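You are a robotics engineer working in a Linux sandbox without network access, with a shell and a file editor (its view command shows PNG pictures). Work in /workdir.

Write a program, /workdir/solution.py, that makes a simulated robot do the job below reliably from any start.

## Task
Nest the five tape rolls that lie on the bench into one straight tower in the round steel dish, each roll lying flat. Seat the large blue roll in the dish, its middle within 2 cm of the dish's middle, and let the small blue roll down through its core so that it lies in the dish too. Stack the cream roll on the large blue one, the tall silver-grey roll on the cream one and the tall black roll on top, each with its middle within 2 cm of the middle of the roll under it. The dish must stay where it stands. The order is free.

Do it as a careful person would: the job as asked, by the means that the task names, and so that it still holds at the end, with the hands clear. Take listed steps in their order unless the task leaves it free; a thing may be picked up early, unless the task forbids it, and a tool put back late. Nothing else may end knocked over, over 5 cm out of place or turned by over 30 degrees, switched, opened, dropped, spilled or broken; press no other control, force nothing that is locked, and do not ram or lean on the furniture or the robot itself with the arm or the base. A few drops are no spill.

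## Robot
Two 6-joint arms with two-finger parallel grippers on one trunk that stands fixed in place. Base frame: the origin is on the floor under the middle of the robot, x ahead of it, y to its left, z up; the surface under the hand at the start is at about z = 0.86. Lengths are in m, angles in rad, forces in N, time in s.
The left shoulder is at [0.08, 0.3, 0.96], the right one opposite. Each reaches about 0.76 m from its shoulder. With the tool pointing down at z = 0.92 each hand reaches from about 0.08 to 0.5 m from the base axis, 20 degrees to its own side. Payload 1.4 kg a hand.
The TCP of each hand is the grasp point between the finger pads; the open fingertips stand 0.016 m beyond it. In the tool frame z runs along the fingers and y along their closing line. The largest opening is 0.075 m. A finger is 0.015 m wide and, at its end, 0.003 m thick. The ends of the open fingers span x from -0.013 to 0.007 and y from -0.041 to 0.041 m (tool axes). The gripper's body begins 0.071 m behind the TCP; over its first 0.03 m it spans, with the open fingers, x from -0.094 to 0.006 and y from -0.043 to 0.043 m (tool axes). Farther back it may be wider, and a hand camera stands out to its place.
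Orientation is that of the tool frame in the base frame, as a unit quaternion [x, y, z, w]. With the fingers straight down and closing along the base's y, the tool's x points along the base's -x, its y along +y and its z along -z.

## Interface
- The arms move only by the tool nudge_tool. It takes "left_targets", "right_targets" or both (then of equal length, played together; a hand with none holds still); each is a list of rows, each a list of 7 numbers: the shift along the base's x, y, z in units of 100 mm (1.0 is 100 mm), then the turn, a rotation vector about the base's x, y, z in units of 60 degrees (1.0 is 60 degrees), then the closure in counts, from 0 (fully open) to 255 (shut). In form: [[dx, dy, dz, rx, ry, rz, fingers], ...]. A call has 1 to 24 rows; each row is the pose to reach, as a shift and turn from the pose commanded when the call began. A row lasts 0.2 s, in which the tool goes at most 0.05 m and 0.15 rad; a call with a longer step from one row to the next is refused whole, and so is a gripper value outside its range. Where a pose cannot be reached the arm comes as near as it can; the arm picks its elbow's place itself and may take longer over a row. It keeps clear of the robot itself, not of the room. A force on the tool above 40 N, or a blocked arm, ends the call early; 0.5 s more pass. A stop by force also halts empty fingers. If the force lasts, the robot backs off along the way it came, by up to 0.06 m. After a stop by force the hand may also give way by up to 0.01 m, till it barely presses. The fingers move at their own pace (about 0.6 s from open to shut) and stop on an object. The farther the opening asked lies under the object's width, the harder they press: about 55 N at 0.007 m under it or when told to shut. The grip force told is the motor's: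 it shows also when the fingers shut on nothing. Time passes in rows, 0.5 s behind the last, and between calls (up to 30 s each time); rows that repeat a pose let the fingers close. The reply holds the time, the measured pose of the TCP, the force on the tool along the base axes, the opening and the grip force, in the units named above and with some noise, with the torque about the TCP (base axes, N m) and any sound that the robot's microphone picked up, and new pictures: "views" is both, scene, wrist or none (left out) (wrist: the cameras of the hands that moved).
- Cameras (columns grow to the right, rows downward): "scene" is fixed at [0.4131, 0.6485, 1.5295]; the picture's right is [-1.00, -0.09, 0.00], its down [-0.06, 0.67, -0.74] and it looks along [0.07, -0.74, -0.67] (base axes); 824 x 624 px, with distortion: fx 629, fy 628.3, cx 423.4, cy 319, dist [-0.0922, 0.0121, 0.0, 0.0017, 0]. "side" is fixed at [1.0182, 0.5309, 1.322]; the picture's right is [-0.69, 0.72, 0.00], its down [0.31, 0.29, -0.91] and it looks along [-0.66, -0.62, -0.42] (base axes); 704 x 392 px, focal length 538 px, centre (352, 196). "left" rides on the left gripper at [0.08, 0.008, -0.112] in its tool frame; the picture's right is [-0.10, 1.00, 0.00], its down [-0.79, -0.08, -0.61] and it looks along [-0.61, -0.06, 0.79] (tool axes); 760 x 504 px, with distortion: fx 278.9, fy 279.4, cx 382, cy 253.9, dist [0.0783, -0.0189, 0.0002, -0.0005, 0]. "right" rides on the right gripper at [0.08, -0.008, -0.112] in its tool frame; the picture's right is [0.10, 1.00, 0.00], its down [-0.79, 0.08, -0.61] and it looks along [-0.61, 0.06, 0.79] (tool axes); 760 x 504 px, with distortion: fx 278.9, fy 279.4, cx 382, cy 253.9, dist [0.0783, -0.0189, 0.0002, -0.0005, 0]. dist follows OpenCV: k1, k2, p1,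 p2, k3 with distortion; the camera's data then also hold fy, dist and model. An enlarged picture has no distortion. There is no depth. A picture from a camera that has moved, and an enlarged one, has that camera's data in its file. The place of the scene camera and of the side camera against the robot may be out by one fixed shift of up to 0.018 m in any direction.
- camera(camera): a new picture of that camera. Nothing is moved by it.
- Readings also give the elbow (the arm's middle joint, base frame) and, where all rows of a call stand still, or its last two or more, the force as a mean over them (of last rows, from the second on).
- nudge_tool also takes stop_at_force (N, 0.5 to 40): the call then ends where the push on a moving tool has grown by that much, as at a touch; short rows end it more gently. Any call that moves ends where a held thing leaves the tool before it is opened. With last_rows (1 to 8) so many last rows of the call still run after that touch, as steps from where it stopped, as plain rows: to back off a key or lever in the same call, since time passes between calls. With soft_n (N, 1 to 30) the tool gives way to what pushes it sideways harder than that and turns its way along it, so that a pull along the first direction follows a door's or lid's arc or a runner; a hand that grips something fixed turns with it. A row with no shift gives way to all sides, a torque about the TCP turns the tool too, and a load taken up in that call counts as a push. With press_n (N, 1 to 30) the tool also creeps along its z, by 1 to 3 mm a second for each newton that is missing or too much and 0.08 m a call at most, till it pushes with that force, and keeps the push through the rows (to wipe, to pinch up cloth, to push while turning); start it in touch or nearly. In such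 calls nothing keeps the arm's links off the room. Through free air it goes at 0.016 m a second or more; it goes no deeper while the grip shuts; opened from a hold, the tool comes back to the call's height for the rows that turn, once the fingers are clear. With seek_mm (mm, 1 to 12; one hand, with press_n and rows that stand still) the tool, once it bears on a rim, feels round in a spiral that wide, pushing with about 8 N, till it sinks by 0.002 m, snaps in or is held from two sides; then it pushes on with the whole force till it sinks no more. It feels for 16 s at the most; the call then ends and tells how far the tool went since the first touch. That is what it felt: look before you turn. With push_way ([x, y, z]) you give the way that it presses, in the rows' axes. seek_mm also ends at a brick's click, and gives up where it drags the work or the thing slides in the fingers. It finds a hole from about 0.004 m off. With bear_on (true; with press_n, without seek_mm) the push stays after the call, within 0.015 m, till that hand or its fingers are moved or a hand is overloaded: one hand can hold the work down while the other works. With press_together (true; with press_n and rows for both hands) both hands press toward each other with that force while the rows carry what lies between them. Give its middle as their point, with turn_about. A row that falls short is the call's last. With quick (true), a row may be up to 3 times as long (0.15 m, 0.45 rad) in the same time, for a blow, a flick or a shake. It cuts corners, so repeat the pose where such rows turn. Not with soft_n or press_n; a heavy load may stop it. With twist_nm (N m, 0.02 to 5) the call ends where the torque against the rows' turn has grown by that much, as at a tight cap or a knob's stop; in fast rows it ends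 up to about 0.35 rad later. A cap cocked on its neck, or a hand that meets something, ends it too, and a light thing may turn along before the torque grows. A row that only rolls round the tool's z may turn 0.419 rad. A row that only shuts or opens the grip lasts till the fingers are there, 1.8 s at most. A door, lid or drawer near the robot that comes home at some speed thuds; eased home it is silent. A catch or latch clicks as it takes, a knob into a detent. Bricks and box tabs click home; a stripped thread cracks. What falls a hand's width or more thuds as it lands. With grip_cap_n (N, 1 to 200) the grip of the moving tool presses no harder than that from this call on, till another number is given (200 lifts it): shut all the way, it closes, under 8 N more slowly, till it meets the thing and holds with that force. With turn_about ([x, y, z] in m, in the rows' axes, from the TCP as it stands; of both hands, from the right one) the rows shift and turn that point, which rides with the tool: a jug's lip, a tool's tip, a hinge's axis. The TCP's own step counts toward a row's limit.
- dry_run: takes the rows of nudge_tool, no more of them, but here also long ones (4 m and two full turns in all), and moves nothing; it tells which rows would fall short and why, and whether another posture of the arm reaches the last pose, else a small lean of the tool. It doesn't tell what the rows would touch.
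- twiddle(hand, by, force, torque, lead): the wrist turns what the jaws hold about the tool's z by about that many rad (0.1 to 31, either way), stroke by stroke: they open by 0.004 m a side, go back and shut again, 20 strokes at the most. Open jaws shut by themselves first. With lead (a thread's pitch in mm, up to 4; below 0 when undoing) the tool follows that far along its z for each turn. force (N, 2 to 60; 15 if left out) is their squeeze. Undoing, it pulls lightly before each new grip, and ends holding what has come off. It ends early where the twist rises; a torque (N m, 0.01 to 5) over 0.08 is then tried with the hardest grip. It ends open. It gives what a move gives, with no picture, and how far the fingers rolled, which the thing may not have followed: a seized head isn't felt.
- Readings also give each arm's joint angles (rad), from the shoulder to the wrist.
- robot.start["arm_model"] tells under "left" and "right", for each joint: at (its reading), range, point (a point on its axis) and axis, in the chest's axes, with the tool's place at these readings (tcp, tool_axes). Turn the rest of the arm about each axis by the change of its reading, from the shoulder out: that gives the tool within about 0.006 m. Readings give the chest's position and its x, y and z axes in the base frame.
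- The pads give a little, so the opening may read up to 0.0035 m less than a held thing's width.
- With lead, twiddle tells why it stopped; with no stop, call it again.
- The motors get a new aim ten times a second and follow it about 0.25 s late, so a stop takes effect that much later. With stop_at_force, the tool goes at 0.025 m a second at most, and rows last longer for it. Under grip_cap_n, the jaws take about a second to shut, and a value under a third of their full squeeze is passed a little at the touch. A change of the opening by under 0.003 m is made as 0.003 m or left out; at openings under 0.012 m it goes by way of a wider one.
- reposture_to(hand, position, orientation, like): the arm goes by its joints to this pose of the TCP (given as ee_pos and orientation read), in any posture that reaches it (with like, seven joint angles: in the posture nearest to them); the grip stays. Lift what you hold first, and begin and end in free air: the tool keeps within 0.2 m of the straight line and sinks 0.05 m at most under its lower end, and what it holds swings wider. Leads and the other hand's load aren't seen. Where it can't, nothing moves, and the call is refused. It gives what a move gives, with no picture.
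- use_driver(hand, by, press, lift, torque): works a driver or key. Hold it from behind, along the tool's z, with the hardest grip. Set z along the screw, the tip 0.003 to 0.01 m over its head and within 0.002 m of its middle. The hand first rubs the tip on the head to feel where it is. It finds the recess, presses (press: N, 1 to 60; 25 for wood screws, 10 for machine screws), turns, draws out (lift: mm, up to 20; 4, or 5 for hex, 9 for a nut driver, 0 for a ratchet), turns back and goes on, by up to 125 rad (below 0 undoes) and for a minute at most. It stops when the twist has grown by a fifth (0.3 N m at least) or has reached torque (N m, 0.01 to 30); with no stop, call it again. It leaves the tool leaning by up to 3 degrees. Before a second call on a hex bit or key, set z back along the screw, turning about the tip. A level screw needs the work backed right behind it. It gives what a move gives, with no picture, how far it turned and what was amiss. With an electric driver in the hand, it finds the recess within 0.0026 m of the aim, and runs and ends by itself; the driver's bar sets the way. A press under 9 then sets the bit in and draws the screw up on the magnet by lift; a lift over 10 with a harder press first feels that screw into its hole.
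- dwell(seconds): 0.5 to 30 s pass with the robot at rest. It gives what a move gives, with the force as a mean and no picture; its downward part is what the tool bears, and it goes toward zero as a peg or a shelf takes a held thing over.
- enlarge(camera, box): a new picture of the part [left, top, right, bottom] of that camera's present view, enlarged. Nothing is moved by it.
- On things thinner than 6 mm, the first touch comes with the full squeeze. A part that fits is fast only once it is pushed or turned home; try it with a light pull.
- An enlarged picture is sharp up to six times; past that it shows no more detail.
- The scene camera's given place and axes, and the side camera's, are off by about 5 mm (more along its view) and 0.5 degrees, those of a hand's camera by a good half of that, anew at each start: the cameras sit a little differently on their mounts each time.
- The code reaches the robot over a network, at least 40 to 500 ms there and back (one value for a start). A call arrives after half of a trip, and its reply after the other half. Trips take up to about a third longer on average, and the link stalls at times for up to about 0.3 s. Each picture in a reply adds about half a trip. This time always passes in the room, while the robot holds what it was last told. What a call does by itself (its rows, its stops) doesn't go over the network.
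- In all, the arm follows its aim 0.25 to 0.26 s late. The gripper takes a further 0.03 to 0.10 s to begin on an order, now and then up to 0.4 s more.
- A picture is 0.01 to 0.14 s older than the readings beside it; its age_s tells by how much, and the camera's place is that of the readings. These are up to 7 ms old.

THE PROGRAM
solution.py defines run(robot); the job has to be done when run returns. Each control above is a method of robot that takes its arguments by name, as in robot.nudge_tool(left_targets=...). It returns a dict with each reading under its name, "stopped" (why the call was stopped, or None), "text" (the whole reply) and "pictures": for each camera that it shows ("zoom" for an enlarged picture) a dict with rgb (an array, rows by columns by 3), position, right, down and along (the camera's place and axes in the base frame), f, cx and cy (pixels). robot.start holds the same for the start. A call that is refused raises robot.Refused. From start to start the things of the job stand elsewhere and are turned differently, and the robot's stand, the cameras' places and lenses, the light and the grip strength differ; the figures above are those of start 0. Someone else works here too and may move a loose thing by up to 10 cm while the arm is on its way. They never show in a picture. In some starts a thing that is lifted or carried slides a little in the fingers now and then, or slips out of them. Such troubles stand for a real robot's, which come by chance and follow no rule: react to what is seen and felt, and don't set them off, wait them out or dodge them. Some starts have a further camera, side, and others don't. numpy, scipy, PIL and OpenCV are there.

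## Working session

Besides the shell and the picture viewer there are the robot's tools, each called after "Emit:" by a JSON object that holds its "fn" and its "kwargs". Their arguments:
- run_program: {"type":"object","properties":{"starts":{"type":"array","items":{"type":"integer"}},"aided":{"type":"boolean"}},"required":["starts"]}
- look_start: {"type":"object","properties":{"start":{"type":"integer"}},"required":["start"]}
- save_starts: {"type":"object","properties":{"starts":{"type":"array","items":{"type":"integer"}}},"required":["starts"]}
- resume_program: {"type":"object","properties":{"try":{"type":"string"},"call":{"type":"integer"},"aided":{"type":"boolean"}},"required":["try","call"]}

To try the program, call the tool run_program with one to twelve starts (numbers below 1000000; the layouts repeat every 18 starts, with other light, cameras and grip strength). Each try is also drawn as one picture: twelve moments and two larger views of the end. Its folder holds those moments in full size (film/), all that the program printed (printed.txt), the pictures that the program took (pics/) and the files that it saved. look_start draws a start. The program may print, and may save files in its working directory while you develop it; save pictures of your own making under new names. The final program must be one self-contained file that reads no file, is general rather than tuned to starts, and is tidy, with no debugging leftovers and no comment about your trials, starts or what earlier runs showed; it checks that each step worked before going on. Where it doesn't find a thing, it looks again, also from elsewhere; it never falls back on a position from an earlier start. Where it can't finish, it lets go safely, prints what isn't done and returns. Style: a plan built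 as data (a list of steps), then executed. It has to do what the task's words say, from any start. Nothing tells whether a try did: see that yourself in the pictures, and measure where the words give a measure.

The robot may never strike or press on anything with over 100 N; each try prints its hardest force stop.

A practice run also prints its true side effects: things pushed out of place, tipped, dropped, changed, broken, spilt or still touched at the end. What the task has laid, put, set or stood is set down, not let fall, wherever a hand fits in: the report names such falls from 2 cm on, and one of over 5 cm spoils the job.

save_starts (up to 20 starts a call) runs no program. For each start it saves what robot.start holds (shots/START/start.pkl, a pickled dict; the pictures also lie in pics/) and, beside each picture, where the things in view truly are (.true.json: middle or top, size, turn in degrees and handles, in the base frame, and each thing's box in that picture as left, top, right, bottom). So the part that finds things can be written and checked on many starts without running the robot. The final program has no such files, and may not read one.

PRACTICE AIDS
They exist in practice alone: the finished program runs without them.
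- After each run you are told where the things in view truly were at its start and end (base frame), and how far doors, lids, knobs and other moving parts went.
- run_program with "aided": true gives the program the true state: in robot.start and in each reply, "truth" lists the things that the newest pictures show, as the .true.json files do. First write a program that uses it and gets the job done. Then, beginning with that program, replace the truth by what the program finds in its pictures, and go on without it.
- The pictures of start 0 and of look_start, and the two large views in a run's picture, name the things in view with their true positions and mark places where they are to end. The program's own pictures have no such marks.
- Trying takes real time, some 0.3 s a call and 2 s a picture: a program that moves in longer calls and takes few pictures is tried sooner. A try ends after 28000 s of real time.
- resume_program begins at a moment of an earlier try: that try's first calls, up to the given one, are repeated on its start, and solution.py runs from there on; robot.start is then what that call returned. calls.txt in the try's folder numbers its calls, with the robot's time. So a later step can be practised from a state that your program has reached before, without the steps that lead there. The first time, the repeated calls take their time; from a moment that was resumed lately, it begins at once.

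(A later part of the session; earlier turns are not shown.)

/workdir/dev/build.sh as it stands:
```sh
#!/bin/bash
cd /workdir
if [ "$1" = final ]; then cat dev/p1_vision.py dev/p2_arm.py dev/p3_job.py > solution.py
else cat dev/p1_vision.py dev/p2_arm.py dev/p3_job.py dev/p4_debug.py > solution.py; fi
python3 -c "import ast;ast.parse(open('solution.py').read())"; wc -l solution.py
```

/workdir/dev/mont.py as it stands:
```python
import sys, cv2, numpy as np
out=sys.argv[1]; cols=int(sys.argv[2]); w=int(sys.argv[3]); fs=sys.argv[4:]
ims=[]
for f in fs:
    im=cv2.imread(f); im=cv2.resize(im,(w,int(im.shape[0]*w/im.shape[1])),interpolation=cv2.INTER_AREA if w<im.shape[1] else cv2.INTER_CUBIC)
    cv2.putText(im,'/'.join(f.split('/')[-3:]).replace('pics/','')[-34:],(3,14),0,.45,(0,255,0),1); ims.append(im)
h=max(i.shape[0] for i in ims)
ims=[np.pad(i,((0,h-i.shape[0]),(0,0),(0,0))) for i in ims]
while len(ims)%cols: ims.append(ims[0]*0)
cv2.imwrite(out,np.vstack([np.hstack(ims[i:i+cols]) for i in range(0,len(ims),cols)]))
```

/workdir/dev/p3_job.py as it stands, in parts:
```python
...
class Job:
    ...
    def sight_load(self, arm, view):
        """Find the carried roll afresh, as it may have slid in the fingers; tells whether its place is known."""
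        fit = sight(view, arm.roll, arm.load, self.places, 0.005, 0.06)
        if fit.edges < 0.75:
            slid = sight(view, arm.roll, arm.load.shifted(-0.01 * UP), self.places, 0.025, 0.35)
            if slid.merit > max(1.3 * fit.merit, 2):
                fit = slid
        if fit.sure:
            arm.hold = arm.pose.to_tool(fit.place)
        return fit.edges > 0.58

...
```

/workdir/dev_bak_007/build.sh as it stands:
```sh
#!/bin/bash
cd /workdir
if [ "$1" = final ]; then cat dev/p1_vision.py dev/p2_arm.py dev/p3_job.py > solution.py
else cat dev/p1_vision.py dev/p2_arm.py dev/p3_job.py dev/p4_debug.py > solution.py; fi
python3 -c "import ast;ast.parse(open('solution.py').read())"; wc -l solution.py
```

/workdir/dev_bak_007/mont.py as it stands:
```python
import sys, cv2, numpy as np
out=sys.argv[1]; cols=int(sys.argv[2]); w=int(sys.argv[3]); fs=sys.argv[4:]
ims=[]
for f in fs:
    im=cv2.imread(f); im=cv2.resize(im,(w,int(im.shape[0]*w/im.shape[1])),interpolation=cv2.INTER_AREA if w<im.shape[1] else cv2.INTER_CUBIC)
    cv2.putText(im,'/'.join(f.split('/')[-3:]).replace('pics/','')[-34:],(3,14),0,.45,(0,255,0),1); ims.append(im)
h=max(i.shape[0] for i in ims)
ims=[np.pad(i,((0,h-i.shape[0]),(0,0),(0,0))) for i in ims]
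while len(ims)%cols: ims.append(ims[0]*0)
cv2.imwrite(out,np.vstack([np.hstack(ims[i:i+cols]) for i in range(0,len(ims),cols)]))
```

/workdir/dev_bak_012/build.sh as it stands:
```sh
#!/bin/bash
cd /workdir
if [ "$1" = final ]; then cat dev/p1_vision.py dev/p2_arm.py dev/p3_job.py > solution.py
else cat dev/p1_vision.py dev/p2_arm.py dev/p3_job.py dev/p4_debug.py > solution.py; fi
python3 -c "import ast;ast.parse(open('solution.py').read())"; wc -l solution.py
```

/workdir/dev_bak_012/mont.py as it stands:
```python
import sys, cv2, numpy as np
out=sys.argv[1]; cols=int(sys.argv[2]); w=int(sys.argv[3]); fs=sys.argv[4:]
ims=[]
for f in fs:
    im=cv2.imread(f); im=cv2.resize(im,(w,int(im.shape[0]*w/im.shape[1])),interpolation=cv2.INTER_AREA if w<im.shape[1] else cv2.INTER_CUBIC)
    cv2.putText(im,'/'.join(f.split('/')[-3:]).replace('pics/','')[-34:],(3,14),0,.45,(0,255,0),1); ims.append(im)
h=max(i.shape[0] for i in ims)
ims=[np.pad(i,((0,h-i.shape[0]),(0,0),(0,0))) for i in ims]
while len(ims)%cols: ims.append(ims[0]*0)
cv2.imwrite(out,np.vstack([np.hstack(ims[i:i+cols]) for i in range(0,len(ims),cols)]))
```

Emit:
{"fn": "run_program", "kwargs": {"starts": [15,16,17,31,23], "aided": true}}

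```text
start 15: the program ran to its end; ended at 430 s after 178 calls; force stops 0; side effects: none; picture: runs/016_start15/film.png
truly, at the start (base frame, m): masking tape middle [0.491, -0.175, 0.872], turned 6.0 degrees; screw dish middle [0.471, 0.006, 0.881], turned 69.0 degrees; insulating tape middle [0.644, -0.048, 0.869], turned -29.0 degrees; masking tape middle [0.482, 0.179, 0.872], turned 90.0 degrees; duct tape middle [0.548, 0.342, 0.884], turned -82.0 degrees; duct tape middle [0.684, -0.396, 0.884], turned 21.0 degrees; sponge middle [0.71, 0.33, 0.876]; wire basket middle [0.535, 0.59, 0.897], turned -90.0 degrees; drip tray middle [0.535, 0.59, 0.868], turned -90.0 degrees; drive pulley middle [0.7, 0.135, 0.867], turned -90.0 degrees; brass gear middle [0.73, 0.19, 0.866], turned -90.0 degrees; 3 x 10 mm flange screw middle [0.735, -0.173, 0.863], turned 41.0 degrees; push rivet middle [0.724, -0.144, 0.863], turned -37.0 degrees; 3 x 8 mm flange screw middle [0.724, -0.132, 0.863], turned 158.0 degrees; bath start key middle [0.698, 0.515, 0.901], slid to -0.0 (shut 0.0, open 0.002); 3.5 x 8 mm mushroom head screw middle [0.749, -0.153, 0.863], turned -58.0 degrees
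truly, at the end (base frame, m): masking tape middle [0.472, 0.007, 0.886], turned 22.0 degrees; screw dish middle [0.471, 0.006, 0.881], turned 69.0 degrees; insulating tape middle [0.474, 0.012, 0.883], turned -29.0 degrees; masking tape middle [0.473, 0.006, 0.911], turned 77.0 degrees; duct tape middle [0.473, 0.005, 0.948], turned -103.0 degrees; duct tape middle [0.472, 0.006, 0.996], turned 73.0 degrees; wire basket middle [0.535, 0.59, 0.897], turned -90.0 degrees; drip tray middle [0.535, 0.59, 0.868], turned -90.0 degrees
truly, parts that move: bath start key slides from 0 (shut) to 2 (open) mm: -0 at the start, -0 to -0 on the way, -0 at the end; joint cross turns from -40 (shut) to 40 (open) degrees: -30.9 at the start, -30.9 to -30.9 on the way, -30.9 at the end; bath lid turns from 0 (shut) to 100 (open) degrees: -0 at the start, -0 to -0 on the way, -0 at the end; bath timer turns from -45 (shut) to 45 (open) degrees: 0 at the start, 0 to 0 on the way, 0 at the end; input selector turns from -55 (shut) to 55 (open) degrees: -55 at the start, -55 to -55 on the way, -55 at the end; test key slides from 0 (shut) to 2 (open) mm: -0 at the start, -0 to -0 on the way, -0 at the end; volume knob turns from -135 (shut) to 135 (open) degrees: -135 at the start, -135 to -135 on the way, -135 at the end; outer nylon roller turns from 0 (shut) to 360 (open) degrees: 0 at the start, 0 to 0 on the way, 0 at the end
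Setback: the left arm was stopped: stopped in row 9 (left hand): the held thing left the tool; the commanded pose is now the measured one.
The tower stands in the dish.

start 16: the program ran to its end; ended at 379 s after 172 calls; force stops 0; side effects: none; picture: runs/016_start16/film.png
truly, at the start (base frame, m): masking tape middle [0.405, -0.255, 0.872], turned 55.0 degrees; screw dish middle [0.413, 0.069, 0.881], turned -17.0 degrees; insulating tape middle [0.483, -0.085, 0.869], turned -2.0 degrees; masking tape middle [0.4, 0.23, 0.872], turned -90.0 degrees; duct tape middle [0.478, 0.393, 0.884], turned -61.0 degrees; duct tape middle [0.568, -0.261, 0.884], turned -39.0 degrees; sponge middle [0.61, 0.38, 0.876]; drive pulley middle [0.6, 0.185, 0.867], turned -90.0 degrees; brass gear middle [0.63, 0.24, 0.866], turned -90.0 degrees; nylon pinion middle [0.66, 0.175, 0.866], turned -90.0 degrees; stripped tape transport middle [0.615, 0.1, 0.868], turned -87.0 degrees; 3 x 10 mm flange screw middle [0.635, -0.123, 0.863], turned 41.0 degrees; push rivet middle [0.624, -0.094, 0.863], turned -37.0 degrees; 2.5 x 4 mm tapping screw middle [0.631, -0.099, 0.863], turned -90.0 degrees; 2.5 x 4 mm tapping screw middle [0.624, -0.09, 0.863], turned -90.0 degrees; 3 x 8 mm tapping screw middle [0.617, -0.084, 0.862], turned 15.0 degrees
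truly, at the end (base frame, m): masking tape middle [0.415, 0.066, 0.886], turned 95.0 degrees; screw dish middle [0.413, 0.069, 0.881], turned -17.0 degrees; insulating tape middle [0.414, 0.071, 0.883], turned 18.0 degrees; masking tape middle [0.418, 0.06, 0.911], turned -106.0 degrees; duct tape middle [0.42, 0.056, 0.948], turned -112.0 degrees; duct tape middle [0.419, 0.057, 0.996], turned 3.0 degrees; drive pulley middle [0.6, 0.185, 0.867], turned -90.0 degrees; sponge middle [0.61, 0.38, 0.876]; brass gear middle [0.63, 0.24, 0.866], turned -90.0 degrees; felt oil applicator middle [0.38, -0.66, 0.886], turned -90.0 degrees; wire basket middle [0.435, 0.64, 0.897], turned -90.0 degrees; drip tray middle [0.435, 0.64, 0.868], turned -90.0 degrees; stripped tape transport middle [0.615, 0.1, 0.868], turned -87.0 degrees; 3 x 10 mm flange screw middle [0.635, -0.123, 0.863], turned 41.0 degrees; nylon pinion middle [0.66, 0.175, 0.866], turned -90.0 degrees; input selector middle [0.625, -0.52, 0.891], turned to -55.0 degrees (shut -55.0, open 55.0)
truly, parts that move: input selector turns from -55 (shut) to 55 (open) degrees: -55 at the start, -55 to -55 on the way, -55 at the end; bath start key slides from 0 (shut) to 2 (open) mm: -0 at the start, -0 to -0 on the way, -0 at the end; bath lid turns from 0 (shut) to 100 (open) degrees: -0 at the start, -0 to -0 on the way, -0 at the end; bath timer turns from -45 (shut) to 45 (open) degrees: 0 at the start, 0 to 0 on the way, 0 at the end; test key slides from 0 (shut) to 2 (open) mm: -0 at the start, -0 to -0 on the way, -0 at the end; outer nylon roller turns from 0 (shut) to 360 (open) degrees: 0 at the start, 0 to 0 on the way, 0 at the end
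Setback: the left arm was stopped: stopped in row 5 (left hand): the held thing left the tool; the commanded pose is now the measured one.
The tower stands in the dish.

start 17: the program ran to its end; ended at 397 s after 155 calls; force stops 0; side effects: none; picture: runs/016_start17/film.png
truly, at the start (base frame, m): masking tape middle [0.462, -0.255, 0.872], turned 172.0 degrees; screw dish middle [0.491, 0.01, 0.881], turned 19.0 degrees; insulating tape middle [0.643, -0.167, 0.869], turned -5.0 degrees; masking tape middle [0.464, 0.214, 0.872], turned -94.0 degrees; duct tape middle [0.61, 0.28, 0.884], turned -90.0 degrees; duct tape middle [0.62, -0.343, 0.884], turned -168.0 degrees; sponge middle [0.71, 0.33, 0.876]; wire basket middle [0.535, 0.59, 0.897], turned -90.0 degrees; drip tray middle [0.535, 0.59, 0.868], turned -90.0 degrees; drive pulley middle [0.7, 0.135, 0.867], turned -90.0 degrees; brass gear middle [0.73, 0.19, 0.866], turned -90.0 degrees; bath start key middle [0.698, 0.515, 0.901], slid to -0.0 (shut 0.0, open 0.002); nylon pinion middle [0.76, 0.125, 0.866], turned -90.0 degrees; stripped tape transport middle [0.715, 0.05, 0.868], turned -87.0 degrees; bath timer middle [0.692, 0.61, 0.895], turned to 0.0 degrees (shut -45.0, open 45.0); 3 x 8 mm tapping screw middle [0.702, -0.105, 0.862], turned -12.0 degrees
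truly, at the end (base frame, m): masking tape middle [0.492, 0.009, 0.886], turned -160.0 degrees; screw dish middle [0.491, 0.01, 0.881], turned 19.0 degrees; insulating tape middle [0.493, 0.015, 0.883], turned 17.0 degrees; masking tape middle [0.49, 0.009, 0.911], turned -122.0 degrees; duct tape middle [0.492, 0.009, 0.948], turned -118.0 degrees; duct tape middle [0.49, 0.01, 0.996], turned -130.0 degrees; wire basket middle [0.535, 0.59, 0.897], turned -90.0 degrees; drip tray middle [0.535, 0.59, 0.868], turned -90.0 degrees
truly, parts that move: bath start key slides from 0 (shut) to 2 (open) mm: -0 at the start, -0 to -0 on the way, -0 at the end; bath timer turns from -45 (shut) to 45 (open) degrees: 0 at the start, 0 to 0 on the way, 0 at the end; bath lid turns from 0 (shut) to 100 (open) degrees: -0 at the start, -0 to -0 on the way, -0 at the end
The tower stands in the dish.

start 31: the program ran to its end; ended at 328 s after 159 calls; force stops 0; side effects: none; picture: runs/016_start31/film.png
truly, at the start (base frame, m): masking tape middle [0.459, -0.126, 0.872], turned -86.0 degrees; screw dish middle [0.411, 0.07, 0.881], turned -3.0 degrees; insulating tape middle [0.594, -0.195, 0.869], turned -72.0 degrees; masking tape middle [0.36, 0.24, 0.872], turned 8.0 degrees; duct tape middle [0.438, 0.394, 0.884], turned 157.0 degrees; duct tape middle [0.565, -0.37, 0.884], turned 169.0 degrees; sponge middle [0.61, 0.38, 0.876]; brass gear middle [0.63, 0.24, 0.866], turned -90.0 degrees; drive pulley middle [0.6, 0.185, 0.867], turned -90.0 degrees; nylon pinion middle [0.66, 0.175, 0.866], turned -90.0 degrees; stripped tape transport middle [0.615, 0.1, 0.868], turned -87.0 degrees; push rivet middle [0.624, -0.094, 0.863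], turned -37.0 degrees; 2.5 x 4 mm tapping screw middle [0.631, -0.099, 0.863], turned -90.0 degrees; 3 x 8 mm tapping screw middle [0.617, -0.084, 0.862], turned 15.0 degrees; 2.5 x 4 mm tapping screw middle [0.624, -0.09, 0.863], turned -90.0 degrees; 3 x 6 mm tapping screw middle [0.608, 0.014, 0.862], turned -98.0 degrees
truly, at the end (base frame, m): masking tape middle [0.411, 0.071, 0.886], turned -57.0 degrees; screw dish middle [0.411, 0.07, 0.881], turned -2.0 degrees; insulating tape middle [0.408, 0.074, 0.883], turned -23.0 degrees; masking tape middle [0.413, 0.068, 0.911], turned -13.0 degrees; duct tape middle [0.412, 0.069, 0.948], turned 111.0 degrees; duct tape middle [0.409, 0.072, 0.996], turned -144.0 degrees; drive pulley middle [0.6, 0.185, 0.867], turned -90.0 degrees; sponge middle [0.61, 0.38, 0.876]; brass gear middle [0.63, 0.24, 0.866], turned -90.0 degrees; felt oil applicator middle [0.38, -0.66, 0.886], turned -90.0 degrees; stripped tape transport middle [0.615, 0.1, 0.868], turned -87.0 degrees; wire basket middle [0.435, 0.64, 0.897], turned -90.0 degrees; drip tray middle [0.435, 0.64, 0.868], turned -90.0 degrees; nylon pinion middle [0.66, 0.175, 0.866], turned -90.0 degrees; input selector middle [0.625, -0.52, 0.891], turned to -55.0 degrees (shut -55.0, open 55.0)
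truly, parts that move: input selector turns from -55 (shut) to 55 (open) degrees: -55 at the start, -55 to -55 on the way, -55 at the end; bath lid turns from 0 (shut) to 100 (open) degrees: -0 at the start, -0 to -0 on the way, -0 at the end; bath timer turns from -45 (shut) to 45 (open) degrees: 0 at the start, 0 to 0 on the way, 0 at the end; volume knob turns from -135 (shut) to 135 (open) degrees: -135 at the start, -135 to -135 on the way, -135 at the end; test key slides from 0 (shut) to 2 (open) mm: -0 at the start, -0 to -0 on the way, -0 at the end
The tower stands in the dish.

start 23: the program ran to its end; ended at 340 s after 157 calls; force stops 0; side effects: none; picture: runs/016_start23/film.png
truly, at the start (base frame, m): masking tape middle [0.456, -0.261, 0.872], turned -126.0 degrees; screw dish middle [0.539, 0.015, 0.881], turned -5.0 degrees; insulating tape middle [0.642, -0.148, 0.869], turned -50.0 degrees; masking tape middle [0.513, 0.173, 0.872], turned 1.0 degrees; duct tape middle [0.531, 0.319, 0.884], turned -12.0 degrees; duct tape middle [0.52, -0.422, 0.884], turned -177.0 degrees; sponge middle [0.71, 0.33, 0.876]; wire basket middle [0.535, 0.59, 0.897], turned -90.0 degrees; drip tray middle [0.535, 0.59, 0.868], turned -90.0 degrees; drive pulley middle [0.7, 0.135, 0.867], turned -90.0 degrees; brass gear middle [0.73, 0.19, 0.866], turned -90.0 degrees; bath start key middle [0.698, 0.515, 0.901], slid to -0.0 (shut 0.0, open 0.002); nylon pinion middle [0.76, 0.125, 0.866], turned -90.0 degrees; stripped tape transport middle [0.715, 0.05, 0.868], turned -87.0 degrees; bath timer middle [0.692, 0.61, 0.895], turned to 0.0 degrees (shut -45.0, open 45.0); 3 x 10 mm flange screw middle [0.735, -0.173, 0.863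], turned 41.0 degrees
truly, at the end (base frame, m): masking tape middle [0.537, 0.019, 0.886], turned -115.0 degrees; screw dish middle [0.539, 0.015, 0.881], turned -5.0 degrees; insulating tape middle [0.542, 0.016, 0.883], turned -36.0 degrees; masking tape middle [0.537, 0.017, 0.911], turned -20.0 degrees; duct tape middle [0.538, 0.015, 0.948], turned -29.0 degrees; duct tape middle [0.539, 0.015, 0.996], turned -142.0 degrees; wire basket middle [0.535, 0.59, 0.897], turned -90.0 degrees; drip tray middle [0.535, 0.59, 0.868], turned -90.0 degrees
truly, parts that move: bath start key slides from 0 (shut) to 2 (open) mm: -0 at the start, -0 to -0 on the way, -0 at the end; bath timer turns from -45 (shut) to 45 (open) degrees: 0 at the start, 0 to 0 on the way, 0 at the end; joint cross turns from -40 (shut) to 40 (open) degrees: -30.9 at the start, -30.9 to -30.9 on the way, -30.9 at the end; bath lid turns from 0 (shut) to 100 (open) degrees: -0 at the start, -0 to -0 on the way, -0 at the end; input selector turns from -55 (shut) to 55 (open) degrees: -55 at the start, -55 to -55 on the way, -55 at the end; volume knob turns from -135 (shut) to 135 (open) degrees: -135 at the start, -135 to -135 on the way, -135 at the end; test key slides from 0 (shut) to 2 (open) mm: -0 at the start, -0 to -0 on the way, -0 at the end
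The tower stands in the dish.
```

```bash
cd /workdir && python3 dev/dig.py '016_*' | cut -c1-400
```

```text
016_start15 
  11 large r30: [down 7 calls] drop2>1 t2>1 n1 slid1 
  44 small r50: [down 9 calls] drop2>3 t2>3 n1 slid5 
  78 cream l30: [down 4 calls] drop2>2 t0>1 n1 slid0 
  105 silve l30: !!115 the left arm was stopped: stopped in row 9 (left hand): the held thing 
  123 silve l30: [down 5 calls] drop1>2 t0>1 n1 slid0 
  150 black r45: [down 4 calls] drop1>2 t0>1 n1 slid0
016_start16 
  11 large r30: [down 7 calls] drop2>2 t1>1 n1 slid0 
  43 small r30: [down 6 calls] drop5>2 t2>2 n1 slid2 
  73 cream l30: !!82 the left arm was stopped: stopped in row 5 (left hand): the held thing 
  92 cream l30: [down 5 calls] drop2>2 t1>1 n1 slid1 
  119 silve l30: [down 5 calls] drop2>2 t1>1 n1 slid0 
  145 black r35: OK#94(let_ black e0.70 c1.0 m3.1) OK#95(let_ black e0.70 c1.0 m3.1) jump#99(black 0 1 10) [down 4 calls] drop2>3 t1>2 n1 slid1
016_start17 
  11 large r30: [down 7 calls] drop2>2 t1>1 n1 slid0 
  43 small r45: OK#29(pick small e0.71 c0.8 m2.3) [down 7 calls] drop1>2 t1>2 n1 slid4 
  74 cream l30: [down 4 calls] drop1>1 t0>1 n1 slid0 
  101 silve l35: [down 4 calls] drop1>2 t0>1 n1 slid0 
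  128 black r40: [down 4 calls] drop1>2 t0>1 n1 slid1
016_start23 
  11 large r35: [down 6 calls] drop2>3 t2>2 n1 slid0 
  43 small r45: [down 6 calls] drop2>1 t0>1 n1 slid3 
  75 cream l35: [down 4 calls] drop1>1 t0>1 n1 slid1 
  104 silve l40: [down 4 calls] drop1>2 t0>1 n1 slid1 
  131 black r45: OK#84(let_ black e0.68 c1.0 m1.9) NO#85(let_ black e0.65 c1.0 m1.7) NO#86(let_ black e0.62 c1.0 m1.4) NO#87(let_ black e0.56 c1.0 m0.9) NO#90(let_ black e0.65 c1.0 m1.6) [down 4 calls] drop1>2 t0>1 n1 slid1
016_start31 
  11 large r30: jump#16(dish 5 -3 -0) [down 7 calls] drop1>1 t0>0 n1 slid0 
  45 small r30: jump#38(large* 6 -3 -1) [down 7 calls] drop1>1 t0>1 n1 slid0 
  78 cream l30: [down 6 calls] drop1>1 t0>0 n1 slid0 
  108 silve l30: [down 5 calls] drop2>2 t1>1 n1 slid0 
  133 black r30: [down 4 calls] drop1>2 t0>1 n1 slid0
```

```bash
cd /workdir && grep -h "fit#\(8[3-9]\|9[0-3]\) " runs/016_start23/log.txt | cut -c1-170; grep -h "fit#\(9[0-9]\|10[0-2]\) " runs/016_start16/log.txt | cut -c1-170; python3 dev/mont.py /tmp/m.png 3 520 runs/016_start23/fits/{084,086,087,090}.jpg runs/016_start16/fits/{094,099}.jpg
```

```text
143   fit#83 silve e0.82 c0.9 m3.0 OK d [3 -1 7] ax [-0.7 -0.7] err [13 -3 6] T[538 15 972] t0
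144   fit#84 black e0.68 c1.0 m1.9 OK d [-0 0 -0] ax [-0.9 -0.7] err [11 -2 -3] T[528 12 1061] t1
144   fit#85 black e0.65 c1.0 m1.7 NO d [1 1 9] ax [-0.1 -0.1] err [12 -1 -4] T[528 12 1061] t1 hold [-5 45 -9] [44.7 -0.6]
145   fit#86 black e0.62 c1.0 m1.4 NO d [0 0 0] ax [-0.2 -0.4] err [11 -1 -3] T[537 16 1050] t1
145   fit#87 black e0.56 c1.0 m0.9 NO d [1 1 9] ax [ 0.7 -1.4] err [12 -0 -4] T[537 16 1050] t1 hold [-5 45 -9] [44.7 -0.6]
146   fit#88 black e0.77 c1.0 m2.6 OK d [-0 0 -0] ax [0.8 0.2] err [11 -1 -2] T[537 15 1029] t1 hold [-5 45 -9] [44.8 -0.7]
147   fit#89 black e0.73 c1.0 m2.3 OK d [0 -0 -0] ax [ 0.  -0.1] err [11 -1 -2] T[538 15 1020] t0
147   fit#90 black e0.65 c1.0 m1.6 NO d [-2 -4 12] ax [-1.  3.] err [9 -4 0] T[538 15 1020] t0 hold [-5 45 -9] [45.  -0.5]
156   fit#91 dish* e0.96 c0.5 m1.4 OK d [-0 -0 -1] ax [0. 0.] err [10 -1 -1] T[539 15 902] t0
157   fit#92 black e0.97 c1.0 m9.0 OK d [-2 -1 -1] ax [0.1 0.1] err [8 -2 -2] T[539 15 1020] t0
155   fit#90 black e0.89 c1.0 m5.5 OK d [-0 -2 0] ax [ 3.6 -0.3] err [-5 -2 1] T[557 -263 927] t4 hold [-8 45 -8] [34.7 -0.6]
159   fit#91 black e0.74 c1.0 m3.5 OK d [-0 0 1] ax [-2.1 -4.4] err [-8 -0 6] T[376 87 1066] t4
159   fit#92 black e0.74 c1.0 m3.5 OK d [-0 0 11] ax [-2.1 -4.5] err [-8 -0 6] T[376 87 1066] t4 hold [-8 45 -8] [31.3 -2.4]
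159   fit#93 silve e0.89 c0.8 m4.6 OK d [0 2 7] ax [ 0.2 -0.9] err [-8 3 6] T[420 56 972] t0
160   fit#94 black e0.70 c1.0 m3.1 OK d [0 0 -0] ax [-0.6 -0.4] err [-6 -1 -3] T[408 54 1066] t0
160   fit#95 black e0.70 c1.0 m3.1 OK d [0 0 10] ax [-0.6 -0.4] err [-6 -1 -3] T[408 54 1066] t0 hold [-8 46 -8] [31.3 -2.4]
161   fit#96 black e0.76 c1.0 m3.8 OK d [0 -0 0] ax [0.4 0.5] err [-6 0 -4] T[417 56 1051] t1 hold [-8 45 -8] [31.4 -2.5]
162   fit#97 black e0.78 c1.0 m4.1 OK d [-0 -1 -0] ax [1.4 1.5] err [-6 -1 -2] T[420 59 1024] t2 hold [-7 45 -9] [31.7 -2.3]
163   fit#98 black e0.74 c1.0 m3.6 OK d [0 1 -0] ax [-0.4 -0.4] err [-7 0 -3] T[419 57 1021] t1
163   fit#99 black e0.73 c1.0 m3.5 OK d [0 1 10] ax [-0.5 -0.4] err [-7 0 -3] T[419 57 1021] t1 hold [-8 46 -8] [31.4 -2.4]
171   fit#100 dish* e0.94 c0.7 m1.4 OK d [-1 -1 -2] ax [0. 0.] err [-8 2 -2] T[413 69 902] t0
172   fit#101 black e0.95 c1.0 m8.5 OK d [-2 0 -2] ax [ 0.2 -0.2] err [-10 0 -3] T[419 57 1020] t0
```

View /tmp/m.png

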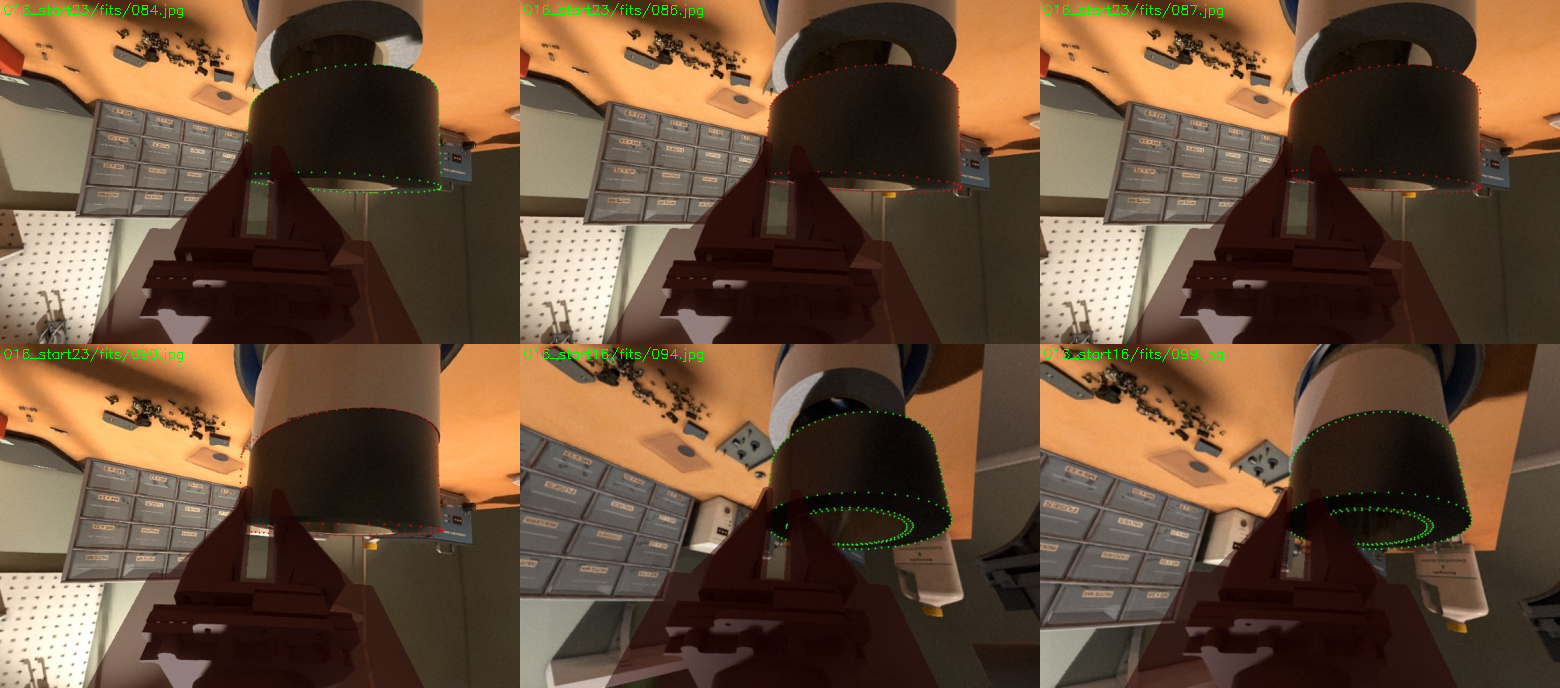

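```bash
cd /workdir && sed -i 's/return fit.edges > 0.58/return fit.edges > 0.53/' dev/p3_job.py && dev/build.sh
```

```text
1229 solution.py
```

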